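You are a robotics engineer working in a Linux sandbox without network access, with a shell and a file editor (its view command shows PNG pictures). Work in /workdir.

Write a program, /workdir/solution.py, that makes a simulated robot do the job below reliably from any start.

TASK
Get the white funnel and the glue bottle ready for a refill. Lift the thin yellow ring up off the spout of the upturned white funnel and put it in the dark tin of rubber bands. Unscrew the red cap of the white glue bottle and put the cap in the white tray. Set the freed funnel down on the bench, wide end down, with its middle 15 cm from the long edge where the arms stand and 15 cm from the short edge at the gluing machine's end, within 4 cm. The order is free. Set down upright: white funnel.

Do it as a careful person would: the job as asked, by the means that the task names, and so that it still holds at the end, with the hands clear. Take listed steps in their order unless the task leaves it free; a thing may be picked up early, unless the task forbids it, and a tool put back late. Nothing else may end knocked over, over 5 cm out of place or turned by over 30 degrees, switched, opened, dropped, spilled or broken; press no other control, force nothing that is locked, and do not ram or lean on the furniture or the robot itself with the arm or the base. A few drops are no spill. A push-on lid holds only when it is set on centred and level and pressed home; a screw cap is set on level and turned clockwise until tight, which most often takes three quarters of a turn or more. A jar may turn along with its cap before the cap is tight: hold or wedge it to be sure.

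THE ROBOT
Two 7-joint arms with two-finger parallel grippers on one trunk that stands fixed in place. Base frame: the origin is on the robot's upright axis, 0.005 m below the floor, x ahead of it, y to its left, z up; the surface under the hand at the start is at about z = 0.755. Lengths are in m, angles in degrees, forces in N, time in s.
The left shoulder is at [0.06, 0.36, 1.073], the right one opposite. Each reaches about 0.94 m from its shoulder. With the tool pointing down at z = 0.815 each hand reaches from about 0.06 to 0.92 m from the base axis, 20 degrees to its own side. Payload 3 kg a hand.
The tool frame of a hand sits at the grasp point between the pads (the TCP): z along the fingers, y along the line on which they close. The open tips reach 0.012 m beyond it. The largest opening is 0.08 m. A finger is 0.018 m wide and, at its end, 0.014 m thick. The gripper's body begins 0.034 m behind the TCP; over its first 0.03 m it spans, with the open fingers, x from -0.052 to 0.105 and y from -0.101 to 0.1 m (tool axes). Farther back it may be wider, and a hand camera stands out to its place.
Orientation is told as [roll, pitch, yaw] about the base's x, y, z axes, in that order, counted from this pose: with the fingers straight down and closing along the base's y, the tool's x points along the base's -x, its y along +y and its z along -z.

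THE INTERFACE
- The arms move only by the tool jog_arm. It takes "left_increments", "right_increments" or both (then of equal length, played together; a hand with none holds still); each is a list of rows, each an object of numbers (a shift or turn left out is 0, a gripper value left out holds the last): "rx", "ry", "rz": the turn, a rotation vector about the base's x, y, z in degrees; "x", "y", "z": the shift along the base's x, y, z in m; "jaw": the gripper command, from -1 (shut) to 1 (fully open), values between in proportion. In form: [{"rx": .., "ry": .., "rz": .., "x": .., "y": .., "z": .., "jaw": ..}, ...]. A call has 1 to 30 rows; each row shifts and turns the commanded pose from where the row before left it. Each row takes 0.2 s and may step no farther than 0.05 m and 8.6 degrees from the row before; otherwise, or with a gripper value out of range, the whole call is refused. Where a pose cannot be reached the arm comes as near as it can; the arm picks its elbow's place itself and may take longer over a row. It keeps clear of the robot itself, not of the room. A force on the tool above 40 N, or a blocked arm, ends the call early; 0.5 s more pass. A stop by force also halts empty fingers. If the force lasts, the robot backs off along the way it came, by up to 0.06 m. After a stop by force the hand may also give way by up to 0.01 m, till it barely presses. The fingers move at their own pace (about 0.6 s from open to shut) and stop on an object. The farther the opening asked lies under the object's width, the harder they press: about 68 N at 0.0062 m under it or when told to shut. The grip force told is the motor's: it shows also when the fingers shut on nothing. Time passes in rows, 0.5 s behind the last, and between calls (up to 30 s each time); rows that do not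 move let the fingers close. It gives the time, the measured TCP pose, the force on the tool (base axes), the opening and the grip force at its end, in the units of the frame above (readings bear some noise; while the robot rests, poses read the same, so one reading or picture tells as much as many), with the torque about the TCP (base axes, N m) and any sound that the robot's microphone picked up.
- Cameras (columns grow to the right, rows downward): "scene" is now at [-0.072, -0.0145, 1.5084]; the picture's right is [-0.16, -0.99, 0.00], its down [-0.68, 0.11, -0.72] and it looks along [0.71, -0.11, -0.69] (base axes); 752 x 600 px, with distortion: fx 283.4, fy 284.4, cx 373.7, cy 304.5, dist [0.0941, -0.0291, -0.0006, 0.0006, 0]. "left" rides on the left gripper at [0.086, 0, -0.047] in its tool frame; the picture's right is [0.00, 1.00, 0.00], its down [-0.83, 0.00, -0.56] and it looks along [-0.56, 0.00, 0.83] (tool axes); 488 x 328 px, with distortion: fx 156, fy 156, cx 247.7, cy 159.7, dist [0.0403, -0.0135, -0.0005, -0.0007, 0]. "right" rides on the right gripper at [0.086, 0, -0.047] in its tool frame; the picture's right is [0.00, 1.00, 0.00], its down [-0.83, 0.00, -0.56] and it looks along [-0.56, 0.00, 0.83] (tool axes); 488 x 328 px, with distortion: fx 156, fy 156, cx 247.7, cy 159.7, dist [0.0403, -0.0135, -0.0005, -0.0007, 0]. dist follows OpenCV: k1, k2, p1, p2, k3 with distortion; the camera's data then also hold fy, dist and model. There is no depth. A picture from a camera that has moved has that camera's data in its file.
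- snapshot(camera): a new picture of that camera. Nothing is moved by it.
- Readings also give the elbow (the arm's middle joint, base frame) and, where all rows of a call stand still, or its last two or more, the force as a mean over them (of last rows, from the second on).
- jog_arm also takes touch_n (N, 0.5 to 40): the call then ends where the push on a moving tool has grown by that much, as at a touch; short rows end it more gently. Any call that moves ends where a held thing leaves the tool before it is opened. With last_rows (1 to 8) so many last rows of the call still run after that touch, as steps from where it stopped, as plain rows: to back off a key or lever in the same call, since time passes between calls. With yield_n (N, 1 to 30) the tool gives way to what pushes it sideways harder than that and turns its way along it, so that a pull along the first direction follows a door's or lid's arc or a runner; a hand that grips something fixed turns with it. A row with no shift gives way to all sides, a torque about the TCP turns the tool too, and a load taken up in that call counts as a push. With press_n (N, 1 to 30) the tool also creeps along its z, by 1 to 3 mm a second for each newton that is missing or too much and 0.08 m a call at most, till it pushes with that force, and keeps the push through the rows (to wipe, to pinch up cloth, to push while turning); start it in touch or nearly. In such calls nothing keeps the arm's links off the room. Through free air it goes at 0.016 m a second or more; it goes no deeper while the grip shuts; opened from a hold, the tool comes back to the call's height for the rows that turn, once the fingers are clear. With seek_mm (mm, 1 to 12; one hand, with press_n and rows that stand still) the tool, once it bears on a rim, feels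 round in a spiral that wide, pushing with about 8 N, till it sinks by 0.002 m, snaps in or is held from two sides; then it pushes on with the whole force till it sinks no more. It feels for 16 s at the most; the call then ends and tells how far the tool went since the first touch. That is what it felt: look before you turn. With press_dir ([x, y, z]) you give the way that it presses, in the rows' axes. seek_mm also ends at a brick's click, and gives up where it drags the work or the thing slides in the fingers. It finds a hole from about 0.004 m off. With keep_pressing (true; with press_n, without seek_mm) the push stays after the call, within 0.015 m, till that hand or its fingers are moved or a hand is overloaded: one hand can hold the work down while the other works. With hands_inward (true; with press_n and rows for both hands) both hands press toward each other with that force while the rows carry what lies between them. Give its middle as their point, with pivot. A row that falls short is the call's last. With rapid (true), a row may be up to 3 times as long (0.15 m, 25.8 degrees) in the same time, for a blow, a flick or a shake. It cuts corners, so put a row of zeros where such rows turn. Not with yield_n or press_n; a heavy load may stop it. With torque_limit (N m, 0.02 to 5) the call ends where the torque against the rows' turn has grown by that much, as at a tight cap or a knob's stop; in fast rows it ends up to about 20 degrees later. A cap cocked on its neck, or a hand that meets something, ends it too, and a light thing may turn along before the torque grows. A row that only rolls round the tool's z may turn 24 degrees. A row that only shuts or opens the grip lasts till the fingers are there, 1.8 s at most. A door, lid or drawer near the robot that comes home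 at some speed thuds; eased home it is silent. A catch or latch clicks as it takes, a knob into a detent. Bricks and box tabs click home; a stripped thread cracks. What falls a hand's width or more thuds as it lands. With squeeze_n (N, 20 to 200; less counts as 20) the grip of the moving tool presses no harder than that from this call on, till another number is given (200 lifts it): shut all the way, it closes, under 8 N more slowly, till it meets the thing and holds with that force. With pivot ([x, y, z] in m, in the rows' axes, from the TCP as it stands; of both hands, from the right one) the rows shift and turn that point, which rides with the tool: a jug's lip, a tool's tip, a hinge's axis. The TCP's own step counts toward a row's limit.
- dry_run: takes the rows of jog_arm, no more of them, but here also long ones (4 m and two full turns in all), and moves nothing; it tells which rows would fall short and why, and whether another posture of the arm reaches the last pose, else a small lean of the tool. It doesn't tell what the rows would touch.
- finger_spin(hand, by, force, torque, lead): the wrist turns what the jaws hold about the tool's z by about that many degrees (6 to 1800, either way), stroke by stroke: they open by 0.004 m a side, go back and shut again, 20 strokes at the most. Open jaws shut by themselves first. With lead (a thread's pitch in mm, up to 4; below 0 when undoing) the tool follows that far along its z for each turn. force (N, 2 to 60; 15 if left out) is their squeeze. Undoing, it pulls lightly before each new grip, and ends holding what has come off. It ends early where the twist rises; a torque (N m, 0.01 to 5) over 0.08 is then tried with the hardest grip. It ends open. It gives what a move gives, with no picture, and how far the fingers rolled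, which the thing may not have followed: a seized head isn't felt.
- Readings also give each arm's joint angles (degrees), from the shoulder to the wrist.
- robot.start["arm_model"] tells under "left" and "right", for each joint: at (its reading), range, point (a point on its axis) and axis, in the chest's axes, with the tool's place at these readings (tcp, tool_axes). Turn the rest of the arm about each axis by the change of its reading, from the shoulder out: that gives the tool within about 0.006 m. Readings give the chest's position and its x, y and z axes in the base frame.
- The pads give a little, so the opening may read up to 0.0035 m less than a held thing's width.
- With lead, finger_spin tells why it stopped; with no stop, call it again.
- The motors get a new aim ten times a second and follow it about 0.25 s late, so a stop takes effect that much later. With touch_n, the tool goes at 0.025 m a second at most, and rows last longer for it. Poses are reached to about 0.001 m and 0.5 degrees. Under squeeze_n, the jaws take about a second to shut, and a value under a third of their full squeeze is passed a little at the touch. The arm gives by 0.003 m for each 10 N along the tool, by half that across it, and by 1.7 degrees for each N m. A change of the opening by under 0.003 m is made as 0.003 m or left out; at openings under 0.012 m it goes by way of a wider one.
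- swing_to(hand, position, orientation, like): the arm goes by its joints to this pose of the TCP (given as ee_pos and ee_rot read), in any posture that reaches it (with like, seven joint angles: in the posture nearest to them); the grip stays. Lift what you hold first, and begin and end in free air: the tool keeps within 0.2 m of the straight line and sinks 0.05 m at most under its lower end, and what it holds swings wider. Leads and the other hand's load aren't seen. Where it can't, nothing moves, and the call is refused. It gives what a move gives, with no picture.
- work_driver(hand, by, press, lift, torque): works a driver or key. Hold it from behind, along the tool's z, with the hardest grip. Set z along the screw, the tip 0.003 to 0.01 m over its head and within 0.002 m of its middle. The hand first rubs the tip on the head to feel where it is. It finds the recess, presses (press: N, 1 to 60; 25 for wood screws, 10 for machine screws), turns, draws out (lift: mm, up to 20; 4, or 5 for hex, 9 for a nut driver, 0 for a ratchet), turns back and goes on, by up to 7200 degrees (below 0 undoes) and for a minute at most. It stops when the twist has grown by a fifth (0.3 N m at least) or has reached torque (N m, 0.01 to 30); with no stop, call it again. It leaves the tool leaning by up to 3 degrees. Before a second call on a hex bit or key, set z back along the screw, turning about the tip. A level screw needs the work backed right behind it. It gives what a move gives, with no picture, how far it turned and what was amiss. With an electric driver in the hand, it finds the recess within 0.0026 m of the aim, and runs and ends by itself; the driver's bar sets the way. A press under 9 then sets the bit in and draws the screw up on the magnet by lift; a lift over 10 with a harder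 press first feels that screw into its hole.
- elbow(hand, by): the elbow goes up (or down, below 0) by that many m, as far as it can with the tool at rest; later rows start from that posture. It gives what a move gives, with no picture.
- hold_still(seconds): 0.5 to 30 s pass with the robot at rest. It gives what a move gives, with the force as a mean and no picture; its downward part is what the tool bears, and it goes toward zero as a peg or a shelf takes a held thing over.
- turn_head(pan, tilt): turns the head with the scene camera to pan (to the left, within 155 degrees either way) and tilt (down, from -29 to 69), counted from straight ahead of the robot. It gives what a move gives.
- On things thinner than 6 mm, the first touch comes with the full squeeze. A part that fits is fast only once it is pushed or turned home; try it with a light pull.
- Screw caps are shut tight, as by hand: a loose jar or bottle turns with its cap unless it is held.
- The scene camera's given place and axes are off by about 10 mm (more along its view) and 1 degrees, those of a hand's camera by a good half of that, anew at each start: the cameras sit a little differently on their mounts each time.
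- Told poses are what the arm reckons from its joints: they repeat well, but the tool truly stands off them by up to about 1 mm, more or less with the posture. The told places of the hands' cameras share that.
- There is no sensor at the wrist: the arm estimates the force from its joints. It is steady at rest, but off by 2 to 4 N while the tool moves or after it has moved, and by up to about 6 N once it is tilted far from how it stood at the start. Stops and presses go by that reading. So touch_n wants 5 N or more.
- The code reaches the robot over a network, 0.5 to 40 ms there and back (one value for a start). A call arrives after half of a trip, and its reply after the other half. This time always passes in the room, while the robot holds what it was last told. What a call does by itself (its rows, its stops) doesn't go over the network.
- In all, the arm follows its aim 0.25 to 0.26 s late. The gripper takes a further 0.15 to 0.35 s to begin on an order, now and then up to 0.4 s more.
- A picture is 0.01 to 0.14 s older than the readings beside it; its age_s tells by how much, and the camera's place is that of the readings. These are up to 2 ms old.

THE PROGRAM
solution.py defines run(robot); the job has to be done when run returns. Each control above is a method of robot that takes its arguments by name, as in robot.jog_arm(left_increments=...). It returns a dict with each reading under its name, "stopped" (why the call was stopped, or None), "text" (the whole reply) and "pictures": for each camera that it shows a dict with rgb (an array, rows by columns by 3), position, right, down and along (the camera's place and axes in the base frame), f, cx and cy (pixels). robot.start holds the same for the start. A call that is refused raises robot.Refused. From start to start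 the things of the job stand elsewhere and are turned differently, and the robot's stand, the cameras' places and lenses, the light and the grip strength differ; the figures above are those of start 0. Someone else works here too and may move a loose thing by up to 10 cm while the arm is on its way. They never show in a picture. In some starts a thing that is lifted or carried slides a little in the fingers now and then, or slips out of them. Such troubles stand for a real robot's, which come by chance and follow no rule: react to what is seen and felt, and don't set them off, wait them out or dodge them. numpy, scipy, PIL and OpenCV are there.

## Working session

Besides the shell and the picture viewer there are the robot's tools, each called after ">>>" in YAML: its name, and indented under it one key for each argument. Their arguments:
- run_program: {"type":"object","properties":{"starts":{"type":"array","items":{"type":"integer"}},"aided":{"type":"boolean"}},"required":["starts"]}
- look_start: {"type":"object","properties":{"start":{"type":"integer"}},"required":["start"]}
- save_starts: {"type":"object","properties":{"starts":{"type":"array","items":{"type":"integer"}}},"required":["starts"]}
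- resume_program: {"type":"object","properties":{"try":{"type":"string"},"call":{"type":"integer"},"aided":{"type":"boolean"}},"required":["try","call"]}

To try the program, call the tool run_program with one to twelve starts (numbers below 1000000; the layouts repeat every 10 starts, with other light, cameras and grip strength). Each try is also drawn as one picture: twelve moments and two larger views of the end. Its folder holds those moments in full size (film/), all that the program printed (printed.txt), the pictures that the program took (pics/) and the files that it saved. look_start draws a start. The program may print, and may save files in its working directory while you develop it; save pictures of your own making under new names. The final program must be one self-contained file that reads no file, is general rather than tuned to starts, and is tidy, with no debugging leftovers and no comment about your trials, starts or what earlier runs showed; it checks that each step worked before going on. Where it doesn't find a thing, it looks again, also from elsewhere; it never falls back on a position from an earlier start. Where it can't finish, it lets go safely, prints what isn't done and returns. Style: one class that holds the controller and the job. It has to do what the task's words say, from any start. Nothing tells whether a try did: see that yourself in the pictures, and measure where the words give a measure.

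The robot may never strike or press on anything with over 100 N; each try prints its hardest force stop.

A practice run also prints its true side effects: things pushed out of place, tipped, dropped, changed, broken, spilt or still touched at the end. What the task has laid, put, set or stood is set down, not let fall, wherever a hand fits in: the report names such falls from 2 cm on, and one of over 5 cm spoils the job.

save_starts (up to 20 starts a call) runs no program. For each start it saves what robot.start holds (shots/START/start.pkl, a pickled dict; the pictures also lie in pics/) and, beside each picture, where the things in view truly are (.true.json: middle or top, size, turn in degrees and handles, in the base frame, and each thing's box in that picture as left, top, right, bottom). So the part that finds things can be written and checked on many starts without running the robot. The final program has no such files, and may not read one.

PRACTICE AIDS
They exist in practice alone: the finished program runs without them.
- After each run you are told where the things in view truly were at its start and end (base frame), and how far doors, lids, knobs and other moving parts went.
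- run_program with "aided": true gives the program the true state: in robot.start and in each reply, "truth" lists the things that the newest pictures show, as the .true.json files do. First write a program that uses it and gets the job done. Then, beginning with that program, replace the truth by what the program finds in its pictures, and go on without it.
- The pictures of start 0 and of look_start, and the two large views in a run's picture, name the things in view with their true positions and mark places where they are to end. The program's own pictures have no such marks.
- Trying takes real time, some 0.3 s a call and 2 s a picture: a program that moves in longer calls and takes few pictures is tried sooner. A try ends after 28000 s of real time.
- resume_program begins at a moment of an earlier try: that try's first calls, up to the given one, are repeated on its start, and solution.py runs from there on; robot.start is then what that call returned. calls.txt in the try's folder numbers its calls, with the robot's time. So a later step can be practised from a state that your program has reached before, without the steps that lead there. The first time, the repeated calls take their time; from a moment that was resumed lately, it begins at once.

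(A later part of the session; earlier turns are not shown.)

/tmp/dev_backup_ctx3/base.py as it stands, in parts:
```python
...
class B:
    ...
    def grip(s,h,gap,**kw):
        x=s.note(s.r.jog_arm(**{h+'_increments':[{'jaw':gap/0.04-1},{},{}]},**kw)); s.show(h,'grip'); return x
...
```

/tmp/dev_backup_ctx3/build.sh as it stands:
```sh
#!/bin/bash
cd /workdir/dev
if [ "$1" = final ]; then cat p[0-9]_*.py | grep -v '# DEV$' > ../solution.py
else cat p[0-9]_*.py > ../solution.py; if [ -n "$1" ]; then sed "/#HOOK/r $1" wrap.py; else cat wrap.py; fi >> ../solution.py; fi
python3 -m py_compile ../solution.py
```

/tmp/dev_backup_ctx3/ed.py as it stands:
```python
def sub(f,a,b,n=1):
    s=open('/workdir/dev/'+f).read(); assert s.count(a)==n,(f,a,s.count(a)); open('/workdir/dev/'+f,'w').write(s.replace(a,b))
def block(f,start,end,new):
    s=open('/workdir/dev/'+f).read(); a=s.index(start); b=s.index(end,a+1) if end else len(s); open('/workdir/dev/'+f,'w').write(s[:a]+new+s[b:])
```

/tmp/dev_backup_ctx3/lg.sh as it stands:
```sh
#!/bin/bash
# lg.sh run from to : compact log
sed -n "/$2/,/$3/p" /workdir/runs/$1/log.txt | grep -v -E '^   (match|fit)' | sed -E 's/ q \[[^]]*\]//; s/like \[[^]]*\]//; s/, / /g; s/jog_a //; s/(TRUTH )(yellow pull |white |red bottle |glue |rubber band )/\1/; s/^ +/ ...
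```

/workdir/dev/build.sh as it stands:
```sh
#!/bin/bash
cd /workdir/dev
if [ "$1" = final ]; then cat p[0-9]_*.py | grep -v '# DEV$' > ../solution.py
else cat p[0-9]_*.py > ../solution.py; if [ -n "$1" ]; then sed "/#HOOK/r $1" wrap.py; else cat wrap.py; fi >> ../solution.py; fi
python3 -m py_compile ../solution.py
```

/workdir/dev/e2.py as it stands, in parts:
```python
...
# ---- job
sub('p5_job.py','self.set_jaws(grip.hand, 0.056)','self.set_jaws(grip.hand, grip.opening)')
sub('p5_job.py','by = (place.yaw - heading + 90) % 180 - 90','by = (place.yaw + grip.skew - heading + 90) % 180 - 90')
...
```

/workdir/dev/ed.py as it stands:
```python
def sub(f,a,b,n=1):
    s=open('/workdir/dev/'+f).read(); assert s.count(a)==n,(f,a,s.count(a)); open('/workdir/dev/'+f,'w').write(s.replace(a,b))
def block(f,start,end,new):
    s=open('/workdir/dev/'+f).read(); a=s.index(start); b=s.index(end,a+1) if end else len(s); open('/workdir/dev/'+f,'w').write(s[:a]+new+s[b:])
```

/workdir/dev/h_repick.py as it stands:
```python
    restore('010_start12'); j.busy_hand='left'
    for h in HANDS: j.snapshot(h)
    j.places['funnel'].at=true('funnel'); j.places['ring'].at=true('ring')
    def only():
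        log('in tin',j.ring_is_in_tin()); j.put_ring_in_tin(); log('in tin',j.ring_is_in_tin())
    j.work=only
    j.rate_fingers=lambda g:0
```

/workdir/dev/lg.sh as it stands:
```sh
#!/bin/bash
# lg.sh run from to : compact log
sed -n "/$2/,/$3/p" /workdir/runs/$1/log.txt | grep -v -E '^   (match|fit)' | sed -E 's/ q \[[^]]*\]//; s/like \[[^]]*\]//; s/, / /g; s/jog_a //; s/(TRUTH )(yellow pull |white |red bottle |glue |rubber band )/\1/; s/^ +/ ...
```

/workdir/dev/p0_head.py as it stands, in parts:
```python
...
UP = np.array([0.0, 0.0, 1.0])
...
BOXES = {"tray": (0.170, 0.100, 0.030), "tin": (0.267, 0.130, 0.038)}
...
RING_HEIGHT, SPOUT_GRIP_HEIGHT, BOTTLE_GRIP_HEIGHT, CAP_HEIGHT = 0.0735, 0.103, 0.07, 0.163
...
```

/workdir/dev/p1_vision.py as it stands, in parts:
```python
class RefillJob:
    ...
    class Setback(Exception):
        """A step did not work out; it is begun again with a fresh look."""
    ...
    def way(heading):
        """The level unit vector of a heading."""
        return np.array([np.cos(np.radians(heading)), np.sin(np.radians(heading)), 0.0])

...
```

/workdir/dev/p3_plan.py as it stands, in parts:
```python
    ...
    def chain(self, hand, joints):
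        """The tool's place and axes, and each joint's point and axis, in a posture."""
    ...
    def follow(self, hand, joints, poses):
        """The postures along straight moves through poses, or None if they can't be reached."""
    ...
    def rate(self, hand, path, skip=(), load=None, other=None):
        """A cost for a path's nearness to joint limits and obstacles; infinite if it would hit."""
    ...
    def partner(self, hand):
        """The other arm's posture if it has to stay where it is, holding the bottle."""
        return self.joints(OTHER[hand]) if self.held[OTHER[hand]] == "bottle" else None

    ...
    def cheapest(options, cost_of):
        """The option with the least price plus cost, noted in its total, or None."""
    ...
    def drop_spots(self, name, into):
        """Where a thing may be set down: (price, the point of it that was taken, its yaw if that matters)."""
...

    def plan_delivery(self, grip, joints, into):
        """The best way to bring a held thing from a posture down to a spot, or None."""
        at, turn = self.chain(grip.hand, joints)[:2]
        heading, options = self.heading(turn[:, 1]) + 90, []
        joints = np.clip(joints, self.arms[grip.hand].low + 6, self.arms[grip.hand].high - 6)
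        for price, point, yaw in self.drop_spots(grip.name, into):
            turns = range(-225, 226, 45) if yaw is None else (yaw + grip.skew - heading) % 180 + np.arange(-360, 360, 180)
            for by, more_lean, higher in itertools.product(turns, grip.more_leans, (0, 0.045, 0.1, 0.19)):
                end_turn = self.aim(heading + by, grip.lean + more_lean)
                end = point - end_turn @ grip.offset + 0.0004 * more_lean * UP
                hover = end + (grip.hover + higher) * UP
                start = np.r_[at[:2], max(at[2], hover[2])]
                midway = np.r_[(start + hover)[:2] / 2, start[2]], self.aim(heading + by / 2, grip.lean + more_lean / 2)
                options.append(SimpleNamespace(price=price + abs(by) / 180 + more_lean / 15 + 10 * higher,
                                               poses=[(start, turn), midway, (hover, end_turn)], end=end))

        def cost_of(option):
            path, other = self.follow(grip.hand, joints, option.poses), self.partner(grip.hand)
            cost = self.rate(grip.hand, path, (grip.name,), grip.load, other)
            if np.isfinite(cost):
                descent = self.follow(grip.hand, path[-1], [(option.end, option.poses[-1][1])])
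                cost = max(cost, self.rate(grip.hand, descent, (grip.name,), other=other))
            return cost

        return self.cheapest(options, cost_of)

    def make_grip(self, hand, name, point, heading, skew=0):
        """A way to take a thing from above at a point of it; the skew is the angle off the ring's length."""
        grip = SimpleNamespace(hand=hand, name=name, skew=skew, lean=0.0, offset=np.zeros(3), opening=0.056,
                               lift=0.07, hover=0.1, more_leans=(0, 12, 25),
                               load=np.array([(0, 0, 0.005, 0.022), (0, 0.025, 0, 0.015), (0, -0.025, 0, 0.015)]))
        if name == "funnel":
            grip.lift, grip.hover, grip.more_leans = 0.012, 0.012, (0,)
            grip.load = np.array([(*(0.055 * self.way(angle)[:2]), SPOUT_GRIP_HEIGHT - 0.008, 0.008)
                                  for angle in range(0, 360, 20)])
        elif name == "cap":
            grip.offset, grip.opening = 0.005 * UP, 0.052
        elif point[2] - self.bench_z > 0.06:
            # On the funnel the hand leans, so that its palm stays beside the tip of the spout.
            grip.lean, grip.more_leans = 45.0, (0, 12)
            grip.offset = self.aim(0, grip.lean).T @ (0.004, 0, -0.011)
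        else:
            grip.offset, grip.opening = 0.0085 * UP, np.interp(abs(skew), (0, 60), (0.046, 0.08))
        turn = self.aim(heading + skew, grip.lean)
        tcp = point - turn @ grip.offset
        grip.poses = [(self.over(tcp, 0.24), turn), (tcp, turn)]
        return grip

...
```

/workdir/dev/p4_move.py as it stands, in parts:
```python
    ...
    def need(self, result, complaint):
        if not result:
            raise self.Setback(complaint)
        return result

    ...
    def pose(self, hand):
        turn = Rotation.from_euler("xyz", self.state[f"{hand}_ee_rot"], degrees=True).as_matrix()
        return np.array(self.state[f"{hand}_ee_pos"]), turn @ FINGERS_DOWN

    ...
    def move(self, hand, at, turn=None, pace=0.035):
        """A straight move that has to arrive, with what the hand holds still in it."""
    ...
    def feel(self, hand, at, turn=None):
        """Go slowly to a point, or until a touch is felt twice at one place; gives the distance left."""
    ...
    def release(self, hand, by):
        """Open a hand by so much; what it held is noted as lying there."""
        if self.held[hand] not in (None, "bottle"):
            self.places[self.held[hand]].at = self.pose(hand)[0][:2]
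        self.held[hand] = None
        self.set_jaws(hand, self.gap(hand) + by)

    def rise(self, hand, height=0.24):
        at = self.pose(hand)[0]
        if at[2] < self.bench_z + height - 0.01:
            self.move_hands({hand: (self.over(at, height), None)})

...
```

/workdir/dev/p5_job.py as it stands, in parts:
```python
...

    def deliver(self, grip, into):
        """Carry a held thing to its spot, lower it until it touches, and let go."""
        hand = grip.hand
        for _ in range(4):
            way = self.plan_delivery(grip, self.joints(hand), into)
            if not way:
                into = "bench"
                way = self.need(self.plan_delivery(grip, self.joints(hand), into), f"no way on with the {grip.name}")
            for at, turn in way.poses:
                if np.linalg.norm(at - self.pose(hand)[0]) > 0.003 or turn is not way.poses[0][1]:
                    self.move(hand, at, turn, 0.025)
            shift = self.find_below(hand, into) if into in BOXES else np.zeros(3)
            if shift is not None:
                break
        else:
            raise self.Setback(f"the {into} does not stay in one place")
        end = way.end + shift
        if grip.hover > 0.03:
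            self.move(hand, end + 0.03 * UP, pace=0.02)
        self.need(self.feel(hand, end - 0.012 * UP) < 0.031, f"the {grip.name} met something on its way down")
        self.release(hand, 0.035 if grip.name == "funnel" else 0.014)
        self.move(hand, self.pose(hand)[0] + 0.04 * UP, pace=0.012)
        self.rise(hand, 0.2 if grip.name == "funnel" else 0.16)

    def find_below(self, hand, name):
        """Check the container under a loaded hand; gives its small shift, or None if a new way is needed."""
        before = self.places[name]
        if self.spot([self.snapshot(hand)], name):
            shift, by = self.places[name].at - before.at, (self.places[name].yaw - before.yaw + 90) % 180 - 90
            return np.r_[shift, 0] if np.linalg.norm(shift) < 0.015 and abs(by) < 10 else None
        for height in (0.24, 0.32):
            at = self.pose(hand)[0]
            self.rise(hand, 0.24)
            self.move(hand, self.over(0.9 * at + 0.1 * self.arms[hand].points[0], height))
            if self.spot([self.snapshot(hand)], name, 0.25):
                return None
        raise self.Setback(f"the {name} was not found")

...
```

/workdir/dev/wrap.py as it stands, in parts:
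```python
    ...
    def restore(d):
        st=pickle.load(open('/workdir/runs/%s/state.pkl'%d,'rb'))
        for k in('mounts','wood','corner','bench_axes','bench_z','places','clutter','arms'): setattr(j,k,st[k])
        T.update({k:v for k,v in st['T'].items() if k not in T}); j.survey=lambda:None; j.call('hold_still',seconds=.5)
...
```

```bash
cd /workdir/dev && ./lg.sh 022_start12 find ZZZ 100| head -60
```

```text
> find ['ring']
in tin True
> pick ['ring' 0.036000000000000004 'tin']
> plan_grip 0.0s {'hand': 'left' 'price': 0.11 'total': 0.49}
#8 159s swing l [0.7619 0.1337 0.9942] F [1.4 -0.9 -1.9] g 0.0 52.1   
#9 161s l [0.7619 0.1338 0.994] F [1.4 -1.1 -1.9] g 0.0466 0.1   
#12 163s l [0.7621 0.1351 0.8735] F [1.0 0.0 -2.1] g 0.0466 0.0   
#15 166s l [0.7628 0.1351 0.8376] F [0.6 -1.2 -1.6] g 0.0466 0.1   
#16 169s l [0.7632 0.1355 0.8029] F [2.7 0.8 -0.3] g 0.0466 0.1   STOP stopped in row 14 (left hand)
#17 170s l [0.7634 0.1353 0.8029] F [2.4 1.0 -0.6] g 0.0466 0.1   STOP stopped in row 3 (left hand):
#18 171s l [0.7633 0.1353 0.8037] F [2.1 1.1 -1.9] g 0.0466 0.1   
#19 174s l [0.7633 0.1353 0.8038] F [2.0 0.8 -1.9] g 0.0 26.5   
#21 176s l [0.7634 0.1352 0.8038] F [2.0 0.9 -2.1] g 0.04 0.0   
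SETBACK in pick the ring is not in the left hand
> let_go []
#22 178s l [0.7624 0.1349 0.994] F [0.2 -1.1 -1.7] g 0.04 0.0   
TRUTH cap [0.605 -0.317 0.916] 118.0 0
#23 181s swing l [0.4588 0.47 1.1135] F [1.4 -1.8 -2.0] g 0.04 0.1   
```

```bash
cd /workdir/dev && cat >> h_repick.py <<'EOF'
    mg=j.make_grip
    def mg2(hand,name,point,heading,skew=0):
        g=mg(hand,name,point,heading,skew); turn=g.poses[0][1]
        s=np.sign((point[:2]-j.places['tin'].at)@j.way(j.places['tin'].yaw+90)[:2]*(turn[:,0]@j.way(j.places['tin'].yaw+90)))
        g.offset=g.offset+(0.009*s,0,0); return g
    j.make_grip=mg2
EOF
./build.sh h_repick.py
```

```text
(no output)
```

>>> resume_program:
  try: "010_start12"
  call: 119
  aided: true

```text
start 12: the program ran to its end; ended at 182 s after 23 calls; force stops 0; side effects: yellow pull ring was let fall 4 cm into its place; picture: runs/023_start12/film.png
truly, at the start (base frame, m): yellow pull ring middle [0.418, 0.149, 0.826], turned 126.0 degrees; rubber band tin middle [0.773, 0.201, 0.772], turned 110.0 degrees; glue bottle middle [0.605, -0.317, 0.837], turned 118.0 degrees; white work tray middle [0.532, -0.126, 0.768], turned 162.0 degrees; white funnel middle [0.412, 0.158, 0.815], turned 126.0 degrees; bench back strip top [0.522, -0.318, 0.753], turned 95.0 degrees; red bottle cap middle [0.605, -0.317, 0.916], turned 118.0 degrees; batch card middle [0.693, -0.183, 0.762], turned 104.0 degrees; tangle of rubber bands middle [0.716, 0.271, 0.772], turned 110.0 degrees; glued block of batch cards middle [0.689, -0.188, 0.758], turned 97.0 degrees; rubber stamp middle [0.697, -0.313, 0.793], turned 95.0 degrees; tangle of rubber bands middle [0.745, 0.19, 0.772], turned 110.0 degrees; tangle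 of rubber bands middle [0.773, 0.291, 0.772], turned 110.0 degrees; tangle of rubber bands middle [0.801, 0.211, 0.772], turned 110.0 degrees; tangle of rubber bands middle [0.774, 0.111, 0.772], turned 110.0 degrees; glue pot lid middle [0.845, -0.007, 0.836], turned 95.0 degrees
truly, at the end (base frame, m): yellow pull ring middle [0.764, 0.137, 0.789], turned -137.0 degrees; rubber band tin middle [0.775, 0.203, 0.772], turned 110.0 degrees; glue bottle middle [0.605, -0.317, 0.837], turned 118.0 degrees; white work tray middle [0.532, -0.126, 0.768], turned 162.0 degrees; white funnel middle [0.402, 0.15, 0.815], turned 126.0 degrees; bench back strip top [0.522, -0.318, 0.753], turned 95.0 degrees; red bottle cap middle [0.605, -0.317, 0.916], turned 118.0 degrees; large shoe heel middle [0.699, -0.514, 0.76], turned 98.0 degrees; small shoe heel middle [0.708, -0.459, 0.762], turned -60.0 degrees; rubber stamp middle [0.697, -0.313, 0.793], turned 95.0 degrees; medium shoe heel middle [0.72, -0.574, 0.763], turned 116.0 degrees
Stopped: the ring is not in the left hand
Done.
```

```bash
cd /workdir/dev && ./lg.sh 023_start12 '#15' ZZZ 100| head -60
```

```text
#15 166s l [0.7688 0.1279 0.8387] F [2.1 0.2 -0.9] g 0.0466 0.1   
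#16 169s l [0.7687 0.1279 0.8028] F [3.3 -0.2 -0.1] g 0.0466 0.1   STOP stopped in row 15 (left hand
#17 170s l [0.7688 0.1279 0.803] F [3.0 0.1 -0.5] g 0.0466 0.1   STOP stopped in row 3 (left hand): 
#18 171s l [0.7688 0.1279 0.8031] F [3.2 0.0 -1.0] g 0.0466 0.1   
#19 174s l [0.7688 0.1276 0.804] F [2.1 0.7 -1.1] g 0.0 26.9   
#21 177s l [0.7688 0.1276 0.8039] F [2.0 0.7 -1.2] g 0.04 0.0   
SETBACK in pick the ring is not in the left hand
> let_go []
#22 179s l [0.7685 0.1284 0.9941] F [0.1 -1.2 -1.6] g 0.04 0.0   
TRUTH cap [0.605 -0.317 0.916] 118.0 0
#23 182s swing l [0.4593 0.4699 1.1142] F [1.3 -2.7 -0.4] g 0.04 0.1   
```

```bash
cd /workdir/dev && python3 -c "
from ed import *
sub('p3_plan.py','(0, -25, 25, 90)','(0, -25, 25, 90, -65, 65)')"; head -6 h_repick.py > x && mv x h_repick.py; ./build.sh h_repick.py
```

```text
(no output)
```

>>> resume_program:
  try: "010_start12"
  call: 119
  aided: true

```text
start 12: the program ran to its end; ended at 185 s after 23 calls; force stops 0; side effects: yellow pull ring was let fall 4 cm into its place; picture: runs/024_start12/film.png
truly, at the start (base frame, m): yellow pull ring middle [0.418, 0.149, 0.826], turned 126.0 degrees; rubber band tin middle [0.773, 0.201, 0.772], turned 110.0 degrees; glue bottle middle [0.605, -0.317, 0.837], turned 118.0 degrees; white work tray middle [0.532, -0.126, 0.768], turned 162.0 degrees; white funnel middle [0.412, 0.158, 0.815], turned 126.0 degrees; bench back strip top [0.522, -0.318, 0.753], turned 95.0 degrees; red bottle cap middle [0.605, -0.317, 0.916], turned 118.0 degrees; batch card middle [0.693, -0.183, 0.762], turned 104.0 degrees; tangle of rubber bands middle [0.716, 0.271, 0.772], turned 110.0 degrees; glued block of batch cards middle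 [0.689, -0.188, 0.758], turned 97.0 degrees; rubber stamp middle [0.697, -0.313, 0.793], turned 95.0 degrees; tangle of rubber bands middle [0.745, 0.19, 0.772], turned 110.0 degrees; tangle of rubber bands middle [0.773, 0.291, 0.772], turned 110.0 degrees; tangle of rubber bands middle [0.801, 0.211, 0.772], turned 110.0 degrees; tangle of rubber bands middle [0.774, 0.111, 0.772], turned 110.0 degrees; glue pot lid middle [0.845, -0.007, 0.836], turned 95.0 degrees
truly, at the end (base frame, m): yellow pull ring middle [0.762, 0.149, 0.77], turned -71.0 degrees; rubber band tin middle [0.773, 0.201, 0.772], turned 110.0 degrees; glue bottle middle [0.605, -0.317, 0.837], turned 118.0 degrees; white work tray middle [0.532, -0.126, 0.768], turned 162.0 degrees; white funnel middle [0.402, 0.15, 0.815], turned 126.0 degrees; bench back strip top [0.522, -0.318, 0.753], turned 95.0 degrees; red bottle cap middle [0.605, -0.317, 0.916], turned 118.0 degrees; large shoe heel middle [0.699, -0.514, 0.76], turned 98.0 degrees; small shoe heel middle [0.708, -0.459, 0.762], turned -60.0 degrees; rubber stamp middle [0.697, -0.313, 0.793], turned 95.0 degrees; medium shoe heel middle [0.72, -0.574, 0.763], turned 116.0 degrees
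Stopped: the ring is not in the left hand
Done.
```

```bash
cd /workdir/dev && ./lg.sh 024_start12 '#15' ZZZ 100| head -60
```

```text
#15 167s l [0.7617 0.1354 0.8388] F [3.1 -0.3 -1.0] g 0.0799 0.0   
#16 171s l [0.7624 0.1356 0.7997] F [1.7 0.8 -1.4] g 0.0798 0.0   STOP stopped in row 16 (left hand)
#17 172s l [0.7626 0.1354 0.7993] F [1.2 0.8 -0.9] g 0.0799 0.0   STOP stopped in row 3 (left hand):
#18 173s l [0.7624 0.1356 0.8003] F [1.3 0.3 -2.4] g 0.0799 0.1   
TRUTH ring [0.762 0.149 0.77] -65.0 113
#19 178s l [0.7623 0.1354 0.7999] F [1.3 0.7 -2.4] g 0.0 39.9   
TRUTH ring [0.762 0.149 0.77] -71.0 120
#21 180s l [0.7624 0.1354 0.8002] F [1.6 0.6 -2.0] g 0.04 0.3   
SETBACK in pick the ring is not in the left hand
> let_go []
TRUTH cap [0.605 -0.317 0.916] 118.0 0
#22 182s l [0.7623 0.1359 0.9936] F [2.3 -1.9 -1.8] g 0.04 0.1   
#23 185s swing l [0.4595 0.4706 1.1141] F [1.2 -0.9 -0.9] g 0.04 0.1   
```

```bash
cd /workdir/dev && cat > e3.py <<'EOF'
from ed import *
sub('p3_plan.py','(0, -25, 25, 90, -65, 65)','(0, -25, 25, 90)')
block('p3_plan.py','''    def plan_delivery''','''    def make_grip''','''    def plan_delivery(self, grip, joints, into):
        """The best way to bring a held thing from a posture down to a spot, or None."""
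        at, turn = self.chain(grip.hand, joints)[:2]
        heading, options = self.heading(turn[:, 1]) + 90, []
        for price, point, yaw in self.drop_spots(grip.name, into):
            turns = range(-220, 221, 44) if yaw is None else (yaw + grip.skew - heading) % 180 + np.arange(-360, 360, 180)
            for by, more_lean in itertools.product(turns, grip.more_leans):
                end = point - self.aim(heading + by, grip.lean + more_lean) @ grip.offset + 0.0004 * more_lean * UP
                options.append(SimpleNamespace(price=price + abs(by) / 180 + more_lean / 15, start=at, end=end,
                                               aim=np.array([heading, grip.lean]), change=np.array([by, more_lean])))
        joints = np.clip(joints, self.arms[grip.hand].low + 6, self.arms[grip.hand].high - 6)
        return self.cheapest(options, lambda option: self.rate_carry(grip, joints, option))

    def rate_carry(self, grip, joints, option):
        """The cost of carrying a thing to a spot, sinking as early as there is room; notes the poses."""
        hand, other, low, best = grip.hand, self.partner(grip.hand), option.end[2] + grip.hover, np.inf
        tops = sorted({max(option.start[2], low + higher) for higher in (0, 0.045, 0.1, 0.19)})
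        for top, (sinking, sunk) in itertools.product(tops, ((0.25, 0.6), (0.5, 0.8), (0.75, 1.0), (1.0, 1.0))):
            price = 10 * (top - tops[0]) + sinking - 0.25
            if price >= best - 0.5:
                continue
            poses = [(np.r_[(option.start + part * (option.end - option.start))[:2], height],
                      self.aim(*option.aim + part * option.change))
                     for part, height in ((0, top), (sinking, top), (sunk, low), (1, low))]
            path = self.follow(hand, joints, poses)
            descent = path and self.follow(hand, path[-1], [(option.end, poses[-1][1])])
            cost = self.rate(hand, descent, (grip.name,), other=other)
            if not np.isfinite(cost):
                break
            cost = price + max(cost, self.rate(hand, path, (grip.name,), grip.load, other))
            if cost < best:
                best, option.poses = cost, poses
        return best

''')
block('p3_plan.py','''        grip = SimpleNamespace(hand=hand, name=name, skew''','''        turn = self.aim(heading + skew''','''        grip = SimpleNamespace(hand=hand, name=name, skew=skew, lean=0.0, offset=np.zeros(3), opening=0.056,
                               lift=0.075, hover=0.027, more_leans=(0, 12, 25))
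        if name == "funnel":
            grip.lift, grip.hover, grip.more_leans = 0.012, 0.012, (0,)
            load = [(*(0.055 * self.way(angle)[:2]), SPOUT_GRIP_HEIGHT - 0.008, 0.008) for angle in range(0, 360, 20)]
        elif name == "cap":
            grip.offset, grip.opening, grip.hover = 0.005 * UP, 0.052, 0.04
            load = [(*(0.016 * self.way(angle)[:2]), 0, 0.014) for angle in range(0, 360, 90)]
        else:
            grip.offset, grip.opening = 0.0085 * UP, np.interp(abs(skew), (0, 60), (0.046, 0.08))
            if point[2] - self.bench_z > 0.06:
                # On the funnel the hand leans, so that its palm stays beside the tip of the spout.
                grip.lean, grip.more_leans, grip.opening = 45.0, (0, 12), 0.056
                grip.offset = self.aim(0, grip.lean).T @ (0.004, 0, -0.011)
            load = [(*(grip.offset + self.aim(0, grip.lean).T @ (0.022 * self.way(angle) + 0.007 * UP)), 0.014)
                    for angle in range(0, 360, 60)]
        grip.load = np.array(load)
''')
block('p5_job.py','''    def deliver''','''    def find_below''','''    def deliver(self, grip, into):
        """Carry a held thing to its spot, lower it until it touches, and let go."""
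        hand = grip.hand
        for _ in range(4):
            way = self.plan_delivery(grip, self.joints(hand), into)
            if not way:
                into = "bench"
                way = self.need(self.plan_delivery(grip, self.joints(hand), into), f"no way on with the {grip.name}")
            for at, turn in way.poses:
                if np.linalg.norm(at - self.pose(hand)[0]) > 0.003 or np.abs(turn - self.pose(hand)[1]).max() > 0.03:
                    self.move(hand, at, turn, 0.02)
            shift = self.find_below(hand, into) if into in BOXES else np.zeros(3)
            if shift is not None:
                break
        else:
            raise self.Setback(f"the {into} does not stay in one place")
        short = self.feel(hand, way.end + shift - 0.012 * UP)
        self.need(short < 0.031, f"the {grip.name} met something on its way down")
        self.release(hand, 0.035 if grip.name == "funnel" else 0.014)
        self.move(hand, self.pose(hand)[0] + 0.04 * UP, pace=0.012)
        self.rise(hand, 0.2 if grip.name == "funnel" else 0.16)

''')
EOF
python3 e3.py; ./build.sh
```

```text
(no output)
```

>>> run_program:
  starts: [12,17,20,21,23,25]
  aided: true

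```text
start 12: the program ran to its end; ended at 274 s after 193 calls; force stops 0; side effects: yellow pull ring was let fall 2 cm into its place; picture: runs/025_start12/film.png
truly, at the start (base frame, m): yellow pull ring middle [0.418, 0.149, 0.826], turned 126.0 degrees; rubber band tin middle [0.773, 0.201, 0.772], turned 110.0 degrees; glue bottle middle [0.605, -0.317, 0.837], turned 118.0 degrees; white work tray middle [0.532, -0.126, 0.768], turned 162.0 degrees; white funnel middle [0.412, 0.158, 0.815], turned 126.0 degrees; bench back strip top [0.522, -0.318, 0.753], turned 95.0 degrees; red bottle cap middle [0.605, -0.317, 0.916], turned 118.0 degrees; batch card middle [0.693, -0.183, 0.762], turned 104.0 degrees; tangle of rubber bands middle [0.716, 0.271, 0.772], turned 110.0 degrees; glued block of batch cards middle [0.689, -0.188, 0.758], turned 97.0 degrees; rubber stamp middle [0.697, -0.313, 0.793], turned 95.0 degrees; tangle of rubber bands middle [0.745, 0.19, 0.772], turned 110.0 degrees; tangle of rubber bands middle [0.773, 0.291, 0.772], turned 110.0 degrees; tangle of rubber bands middle [0.801, 0.211, 0.772], turned 110.0 degrees; tangle of rubber bands middle [0.774, 0.111, 0.772], turned 110.0 degrees; glue pot lid middle [0.845, -0.007, 0.836], turned 95.0 degrees
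truly, at the end (base frame, m): yellow pull ring middle [0.742, 0.227, 0.786], turned 109.0 degrees; rubber band tin middle [0.773, 0.201, 0.772], turned 110.0 degrees; glue bottle middle [0.605, -0.317, 0.837], turned 116.0 degrees; white work tray middle [0.533, -0.125, 0.768], turned 162.0 degrees; white funnel middle [0.485, 0.24, 0.815], turned 129.0 degrees; bench back strip top [0.522, -0.318, 0.753], turned 95.0 degrees; large shoe heel middle [0.699, -0.514, 0.76], turned 98.0 degrees; small shoe heel middle [0.708, -0.459, 0.762], turned -60.0 degrees; rubber stamp middle [0.697, -0.313, 0.793], turned 95.0 degrees; medium shoe heel middle [0.72, -0.574, 0.763], turned 116.0 degrees
truly, parts that move: roller head turns from 0 (shut) to 9 (open) degrees: -0 at the start, -0 to -0 on the way, -0 at the end
Setback: the ring is not in the left hand
Setback: the cap is not in the right hand
Setback: the tray does not stay in one place
Done.

start 17: the program ran to its end; ended at 518 s after 379 calls; force stops 1, the hardest at 40 N; side effects: yellow pull ring was let fall 3 cm into its place; picture: runs/025_start17/film.png
truly, at the start (base frame, m): yellow pull ring middle [0.397, -0.031, 0.814], turned 4.0 degrees; rubber band tin middle [0.753, 0.192, 0.759], turned 111.0 degrees; glue bottle middle [0.427, -0.307, 0.824], turned 127.0 degrees; white work tray middle [0.673, -0.008, 0.755], turned 96.0 degrees; white funnel middle [0.407, -0.03, 0.803], turned 4.0 degrees; bench back strip top [0.512, -0.332, 0.74], turned 96.0 degrees; red bottle cap middle [0.427, -0.307, 0.904], turned 127.0 degrees; rubber stamp middle [0.687, -0.323, 0.781], turned 96.0 degrees; tangle of rubber bands middle [0.695, 0.261, 0.76], turned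 111.0 degrees; tangle of rubber bands middle [0.726, 0.18, 0.76], turned 111.0 degrees; small shoe heel middle [0.701, -0.469, 0.75], turned -58.0 degrees; large shoe heel middle [0.76, -0.394, 0.753], turned 7.0 degrees; large shoe heel middle [0.693, -0.525, 0.748], turned 99.0 degrees; tangle of rubber bands middle [0.756, 0.102, 0.76], turned 111.0 degrees; glued block of batch cards middle [0.677, -0.199, 0.745], turned 98.0 degrees; batch card middle [0.68, -0.193, 0.749], turned 105.0 degrees
truly, at the end (base frame, m): yellow pull ring middle [0.745, 0.233, 0.759], turned 47.0 degrees; rubber band tin middle [0.753, 0.192, 0.759], turned 111.0 degrees; glue bottle middle [0.428, -0.308, 0.824], turned 133.0 degrees; white work tray middle [0.674, -0.009, 0.755], turned 96.0 degrees; white funnel middle [0.483, 0.219, 0.803], turned 5.0 degrees; bench back strip top [0.512, -0.332, 0.74], turned 96.0 degrees; large shoe heel middle [0.693, -0.525, 0.748], turned 99.0 degrees; small shoe heel middle [0.701, -0.469, 0.75], turned -58.0 degrees; rubber stamp middle [0.687, -0.323, 0.781], turned 96.0 degrees; medium shoe heel middle [0.716, -0.584, 0.751], turned 117.0 degrees
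truly, parts that move: roller head turns from 0 (shut) to 9 (open) degrees: -0 at the start, -0 to -0 on the way, -0 at the end
Setback: the ring is not in the left hand
Setback: the ring was not found
Setback: the ring was not found
Setback: the ring was not found
Setback: the ring was not found
Setback: the ring was not found
Setback: the ring was not found
Not done: the ring is not in the tin

start 20: the program ran to its end; ended at 221 s after 154 calls; force stops 0; side effects: none; picture: runs/025_start20/film.png
truly, at the start (base frame, m): yellow pull ring middle [0.468, 0.224, 0.816], turned -90.0 degrees; rubber band tin middle [0.85, 0.166, 0.761], turned 110.0 degrees; glue bottle middle [0.543, -0.083, 0.826], turned 44.0 degrees; white work tray middle [0.767, -0.033, 0.757], turned 95.0 degrees; white funnel middle [0.468, 0.214, 0.805], turned -90.0 degrees; bench back strip top [0.602, -0.355, 0.742], turned 95.0 degrees; red bottle cap middle [0.543, -0.083, 0.906], turned 44.0 degrees; tangle of rubber bands middle [0.793, 0.235, 0.762], turned 110.0 degrees; roller gluing machine plug middle [0.596, 0.349, 0.632], turned -175.0 degrees; tangle of rubber bands middle [0.849, 0.256, 0.762], turned 110.0 degrees
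truly, at the end (base frame, m): yellow pull ring middle [0.868, 0.133, 0.779], turned 110.0 degrees; rubber band tin middle [0.85, 0.166, 0.761], turned 110.0 degrees; glue bottle middle [0.542, -0.084, 0.826], turned 44.0 degrees; white work tray middle [0.768, -0.034, 0.757], turned 95.0 degrees; white funnel middle [0.572, 0.185, 0.805], turned -86.0 degrees; bench back strip top [0.602, -0.355, 0.742], turned 95.0 degrees
Done.

start 21: the program ran to its end; ended at 239 s after 164 calls; force stops 1, the hardest at 40 N; side effects: none; picture: runs/025_start21/film.png
truly, at the start (base frame, m): yellow pull ring middle [0.561, -0.052, 0.822], turned -173.0 degrees; rubber band tin middle [0.822, -0.006, 0.768], turned 98.0 degrees; glue bottle middle [0.406, -0.22, 0.833], turned -68.0 degrees; white work tray middle [0.699, -0.184, 0.764], turned 83.0 degrees; white funnel middle [0.551, -0.054, 0.811], turned -173.0 degrees; bench back strip top [0.47, -0.464, 0.749], turned 83.0 degrees; red bottle cap middle [0.406, -0.22, 0.912], turned -68.0 degrees; tangle of rubber bands middle [0.78, 0.074, 0.768], turned 98.0 degrees; tangle of rubber bands middle [0.84, 0.082, 0.768], turned 98.0 degrees; tangle of rubber bands middle [0.792, -0.012, 0.768], turned 98.0 degrees; tangle of rubber bands middle [0.852, -0.002, 0.768], turned 98.0 degrees; batch card middle [0.665, -0.366, 0.758], turned 92.0 degrees; glued block of batch cards middle [0.66, -0.37, 0.754], turned 85.0 degrees; tangle of rubber bands middle [0.804, -0.095, 0.768], turned 98.0 degrees; rubber stamp middle [0.642, -0.494, 0.789], turned 83.0 degrees; tangle of rubber bands middle [0.863, -0.086, 0.768], turned 98.0 degrees
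truly, at the end (base frame, m): yellow pull ring middle [0.83, -0.043, 0.786], turned -80.0 degrees; rubber band tin middle [0.822, -0.006, 0.768], turned 98.0 degrees; glue bottle middle [0.405, -0.225, 0.833], turned -68.0 degrees; white work tray middle [0.7, -0.184, 0.764], turned 83.0 degrees; white funnel middle [0.544, 0.081, 0.811], turned -173.0 degrees; bench back strip top [0.47, -0.464, 0.749], turned 83.0 degrees; rubber stamp middle [0.642, -0.494, 0.789], turned 83.0 degrees; glued block of batch cards middle [0.66, -0.37, 0.754], turned 85.0 degrees; batch card middle [0.665, -0.366, 0.758], turned 92.0 degrees; small shoe heel middle [0.624, -0.639, 0.758], turned -71.0 degrees; large shoe heel middle [0.698, -0.579, 0.761], turned -6.0 degrees; large shoe heel middle [0.603, -0.691, 0.756], turned 86.0 degrees
truly, parts that move: power knob turns from 0 (shut) to 90 (open) degrees: 0 at the start, 0 to 0 on the way, 0 at the end
Done.

start 23: the program ran to its end; ended at 531 s after 390 calls; force stops 0; side effects: none; picture: runs/025_start23/film.png
truly, at the start (base frame, m): yellow pull ring middle [0.523, 0.05, 0.82], turned 28.0 degrees; rubber band tin middle [0.792, 0.158, 0.766], turned 110.0 degrees; glue bottle middle [0.476, -0.104, 0.831], turned 87.0 degrees; white work tray middle [0.708, -0.04, 0.762], turned 95.0 degrees; white funnel middle [0.531, 0.055, 0.81], turned 28.0 degrees; bench back strip top [0.541, -0.361, 0.747], turned 95.0 degrees; red bottle cap middle [0.476, -0.104, 0.911], turned 87.0 degrees; batch card middle [0.711, -0.225, 0.756], turned 104.0 degrees; glued block of batch cards middle [0.708, -0.231, 0.752], turned 97.0 degrees; rubber stamp middle [0.716, -0.355, 0.788], turned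 95.0 degrees; glue pot lid middle [0.864, -0.05, 0.831], turned 95.0 degrees; tally sheet middle [0.845, -0.201, 0.761], its own corners [[0.936, -0.263, 0.761], [0.934, -0.135, 0.761], [0.754, -0.138, 0.762], [0.756, -0.266, 0.76]], 100% lying open; tally book middle [0.861, -0.201, 0.755], turned 91.0 degrees; large shoe heel middle [0.787, -0.427, 0.76], turned 5.0 degrees; yellow glue pot middle [0.864, -0.05, 0.79], turned 95.0 degrees; tangle of rubber bands middle [0.735, 0.228, 0.767], turned 110.0 degrees
truly, at the end (base frame, m): yellow pull ring middle [0.782, 0.198, 0.765], turned -63.0 degrees; rubber band tin middle [0.793, 0.158, 0.766], turned 110.0 degrees; glue bottle middle [0.476, -0.111, 0.831], turned 97.0 degrees; white work tray middle [0.708, -0.038, 0.762], turned 95.0 degrees; white funnel middle [0.52, 0.194, 0.81], turned 27.0 degrees; bench back strip top [0.541, -0.361, 0.747], turned 95.0 degrees; rubber stamp middle [0.716, -0.355, 0.788], turned 95.0 degrees; small shoe heel middle [0.727, -0.501, 0.757], turned -60.0 degrees; large shoe heel middle [0.717, -0.557, 0.755], turned 98.0 degrees
truly, parts that move: roller head turns from 0 (shut) to 9 (open) degrees: -0 at the start, -0 to -0 on the way, -0 at the end
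Setback: the ring is not in the left hand
Setback: the ring was not found
Setback: the ring was not found
Setback: the ring was not found
Setback: the ring was not found
Setback: the ring was not found
Not done: the ring is not in the tin

start 25: the program ran to its end; ended at 236 s after 157 calls; force stops 0; side effects: none; picture: runs/025_start25/film.png
truly, at the start (base frame, m): yellow pull ring middle [0.585, -0.047, 0.816], turned 103.0 degrees; rubber band tin middle [0.808, 0.147, 0.762], turned 108.0 degrees; glue bottle middle [0.441, -0.353, 0.827], turned -168.0 degrees; white work tray middle [0.717, -0.048, 0.758], turned 93.0 degrees; white funnel middle [0.583, -0.038, 0.805], turned 103.0 degrees; bench back strip top [0.537, -0.362, 0.743], turned 93.0 degrees; red bottle cap middle [0.441, -0.353, 0.906], turned -168.0 degrees; tangle of rubber bands middle [0.753, 0.219, 0.762], turned 108.0 degrees; tangle of rubber bands middle [0.78, 0.137, 0.762], turned 108.0 degrees; batch card middle [0.713, -0.233, 0.752], turned 102.0 degrees; rubber stamp middle [0.712, -0.363, 0.783], turned 93.0 degrees; glued block of batch cards middle [0.709, -0.238, 0.748], turned 95.0 degrees; tangle of rubber bands middle [0.811, 0.237, 0.762], turned 108.0 degrees; tangle of rubber bands middle [0.805, 0.057, 0.762], turned 108.0 degrees; tangle of rubber bands middle [0.836, 0.157, 0.762], turned 108.0 degrees; tangle of rubber bands middle [0.862, 0.076, 0.762], turned 108.0 degrees
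truly, at the end (base frame, m): yellow pull ring middle [0.823, 0.112, 0.78], turned 105.0 degrees; rubber band tin middle [0.808, 0.148, 0.762], turned 108.0 degrees; glue bottle middle [0.441, -0.353, 0.827], turned -168.0 degrees; white work tray middle [0.717, -0.048, 0.758], turned 93.0 degrees; white funnel middle [0.528, 0.2, 0.805], turned 103.0 degrees; bench back strip top [0.537, -0.362, 0.743], turned 93.0 degrees; rubber stamp middle [0.712, -0.363, 0.783], turned 93.0 degrees; small shoe heel middle [0.718, -0.509, 0.752], turned -62.0 degrees; large shoe heel middle [0.707, -0.565, 0.751], turned 96.0 degrees
Done.
```

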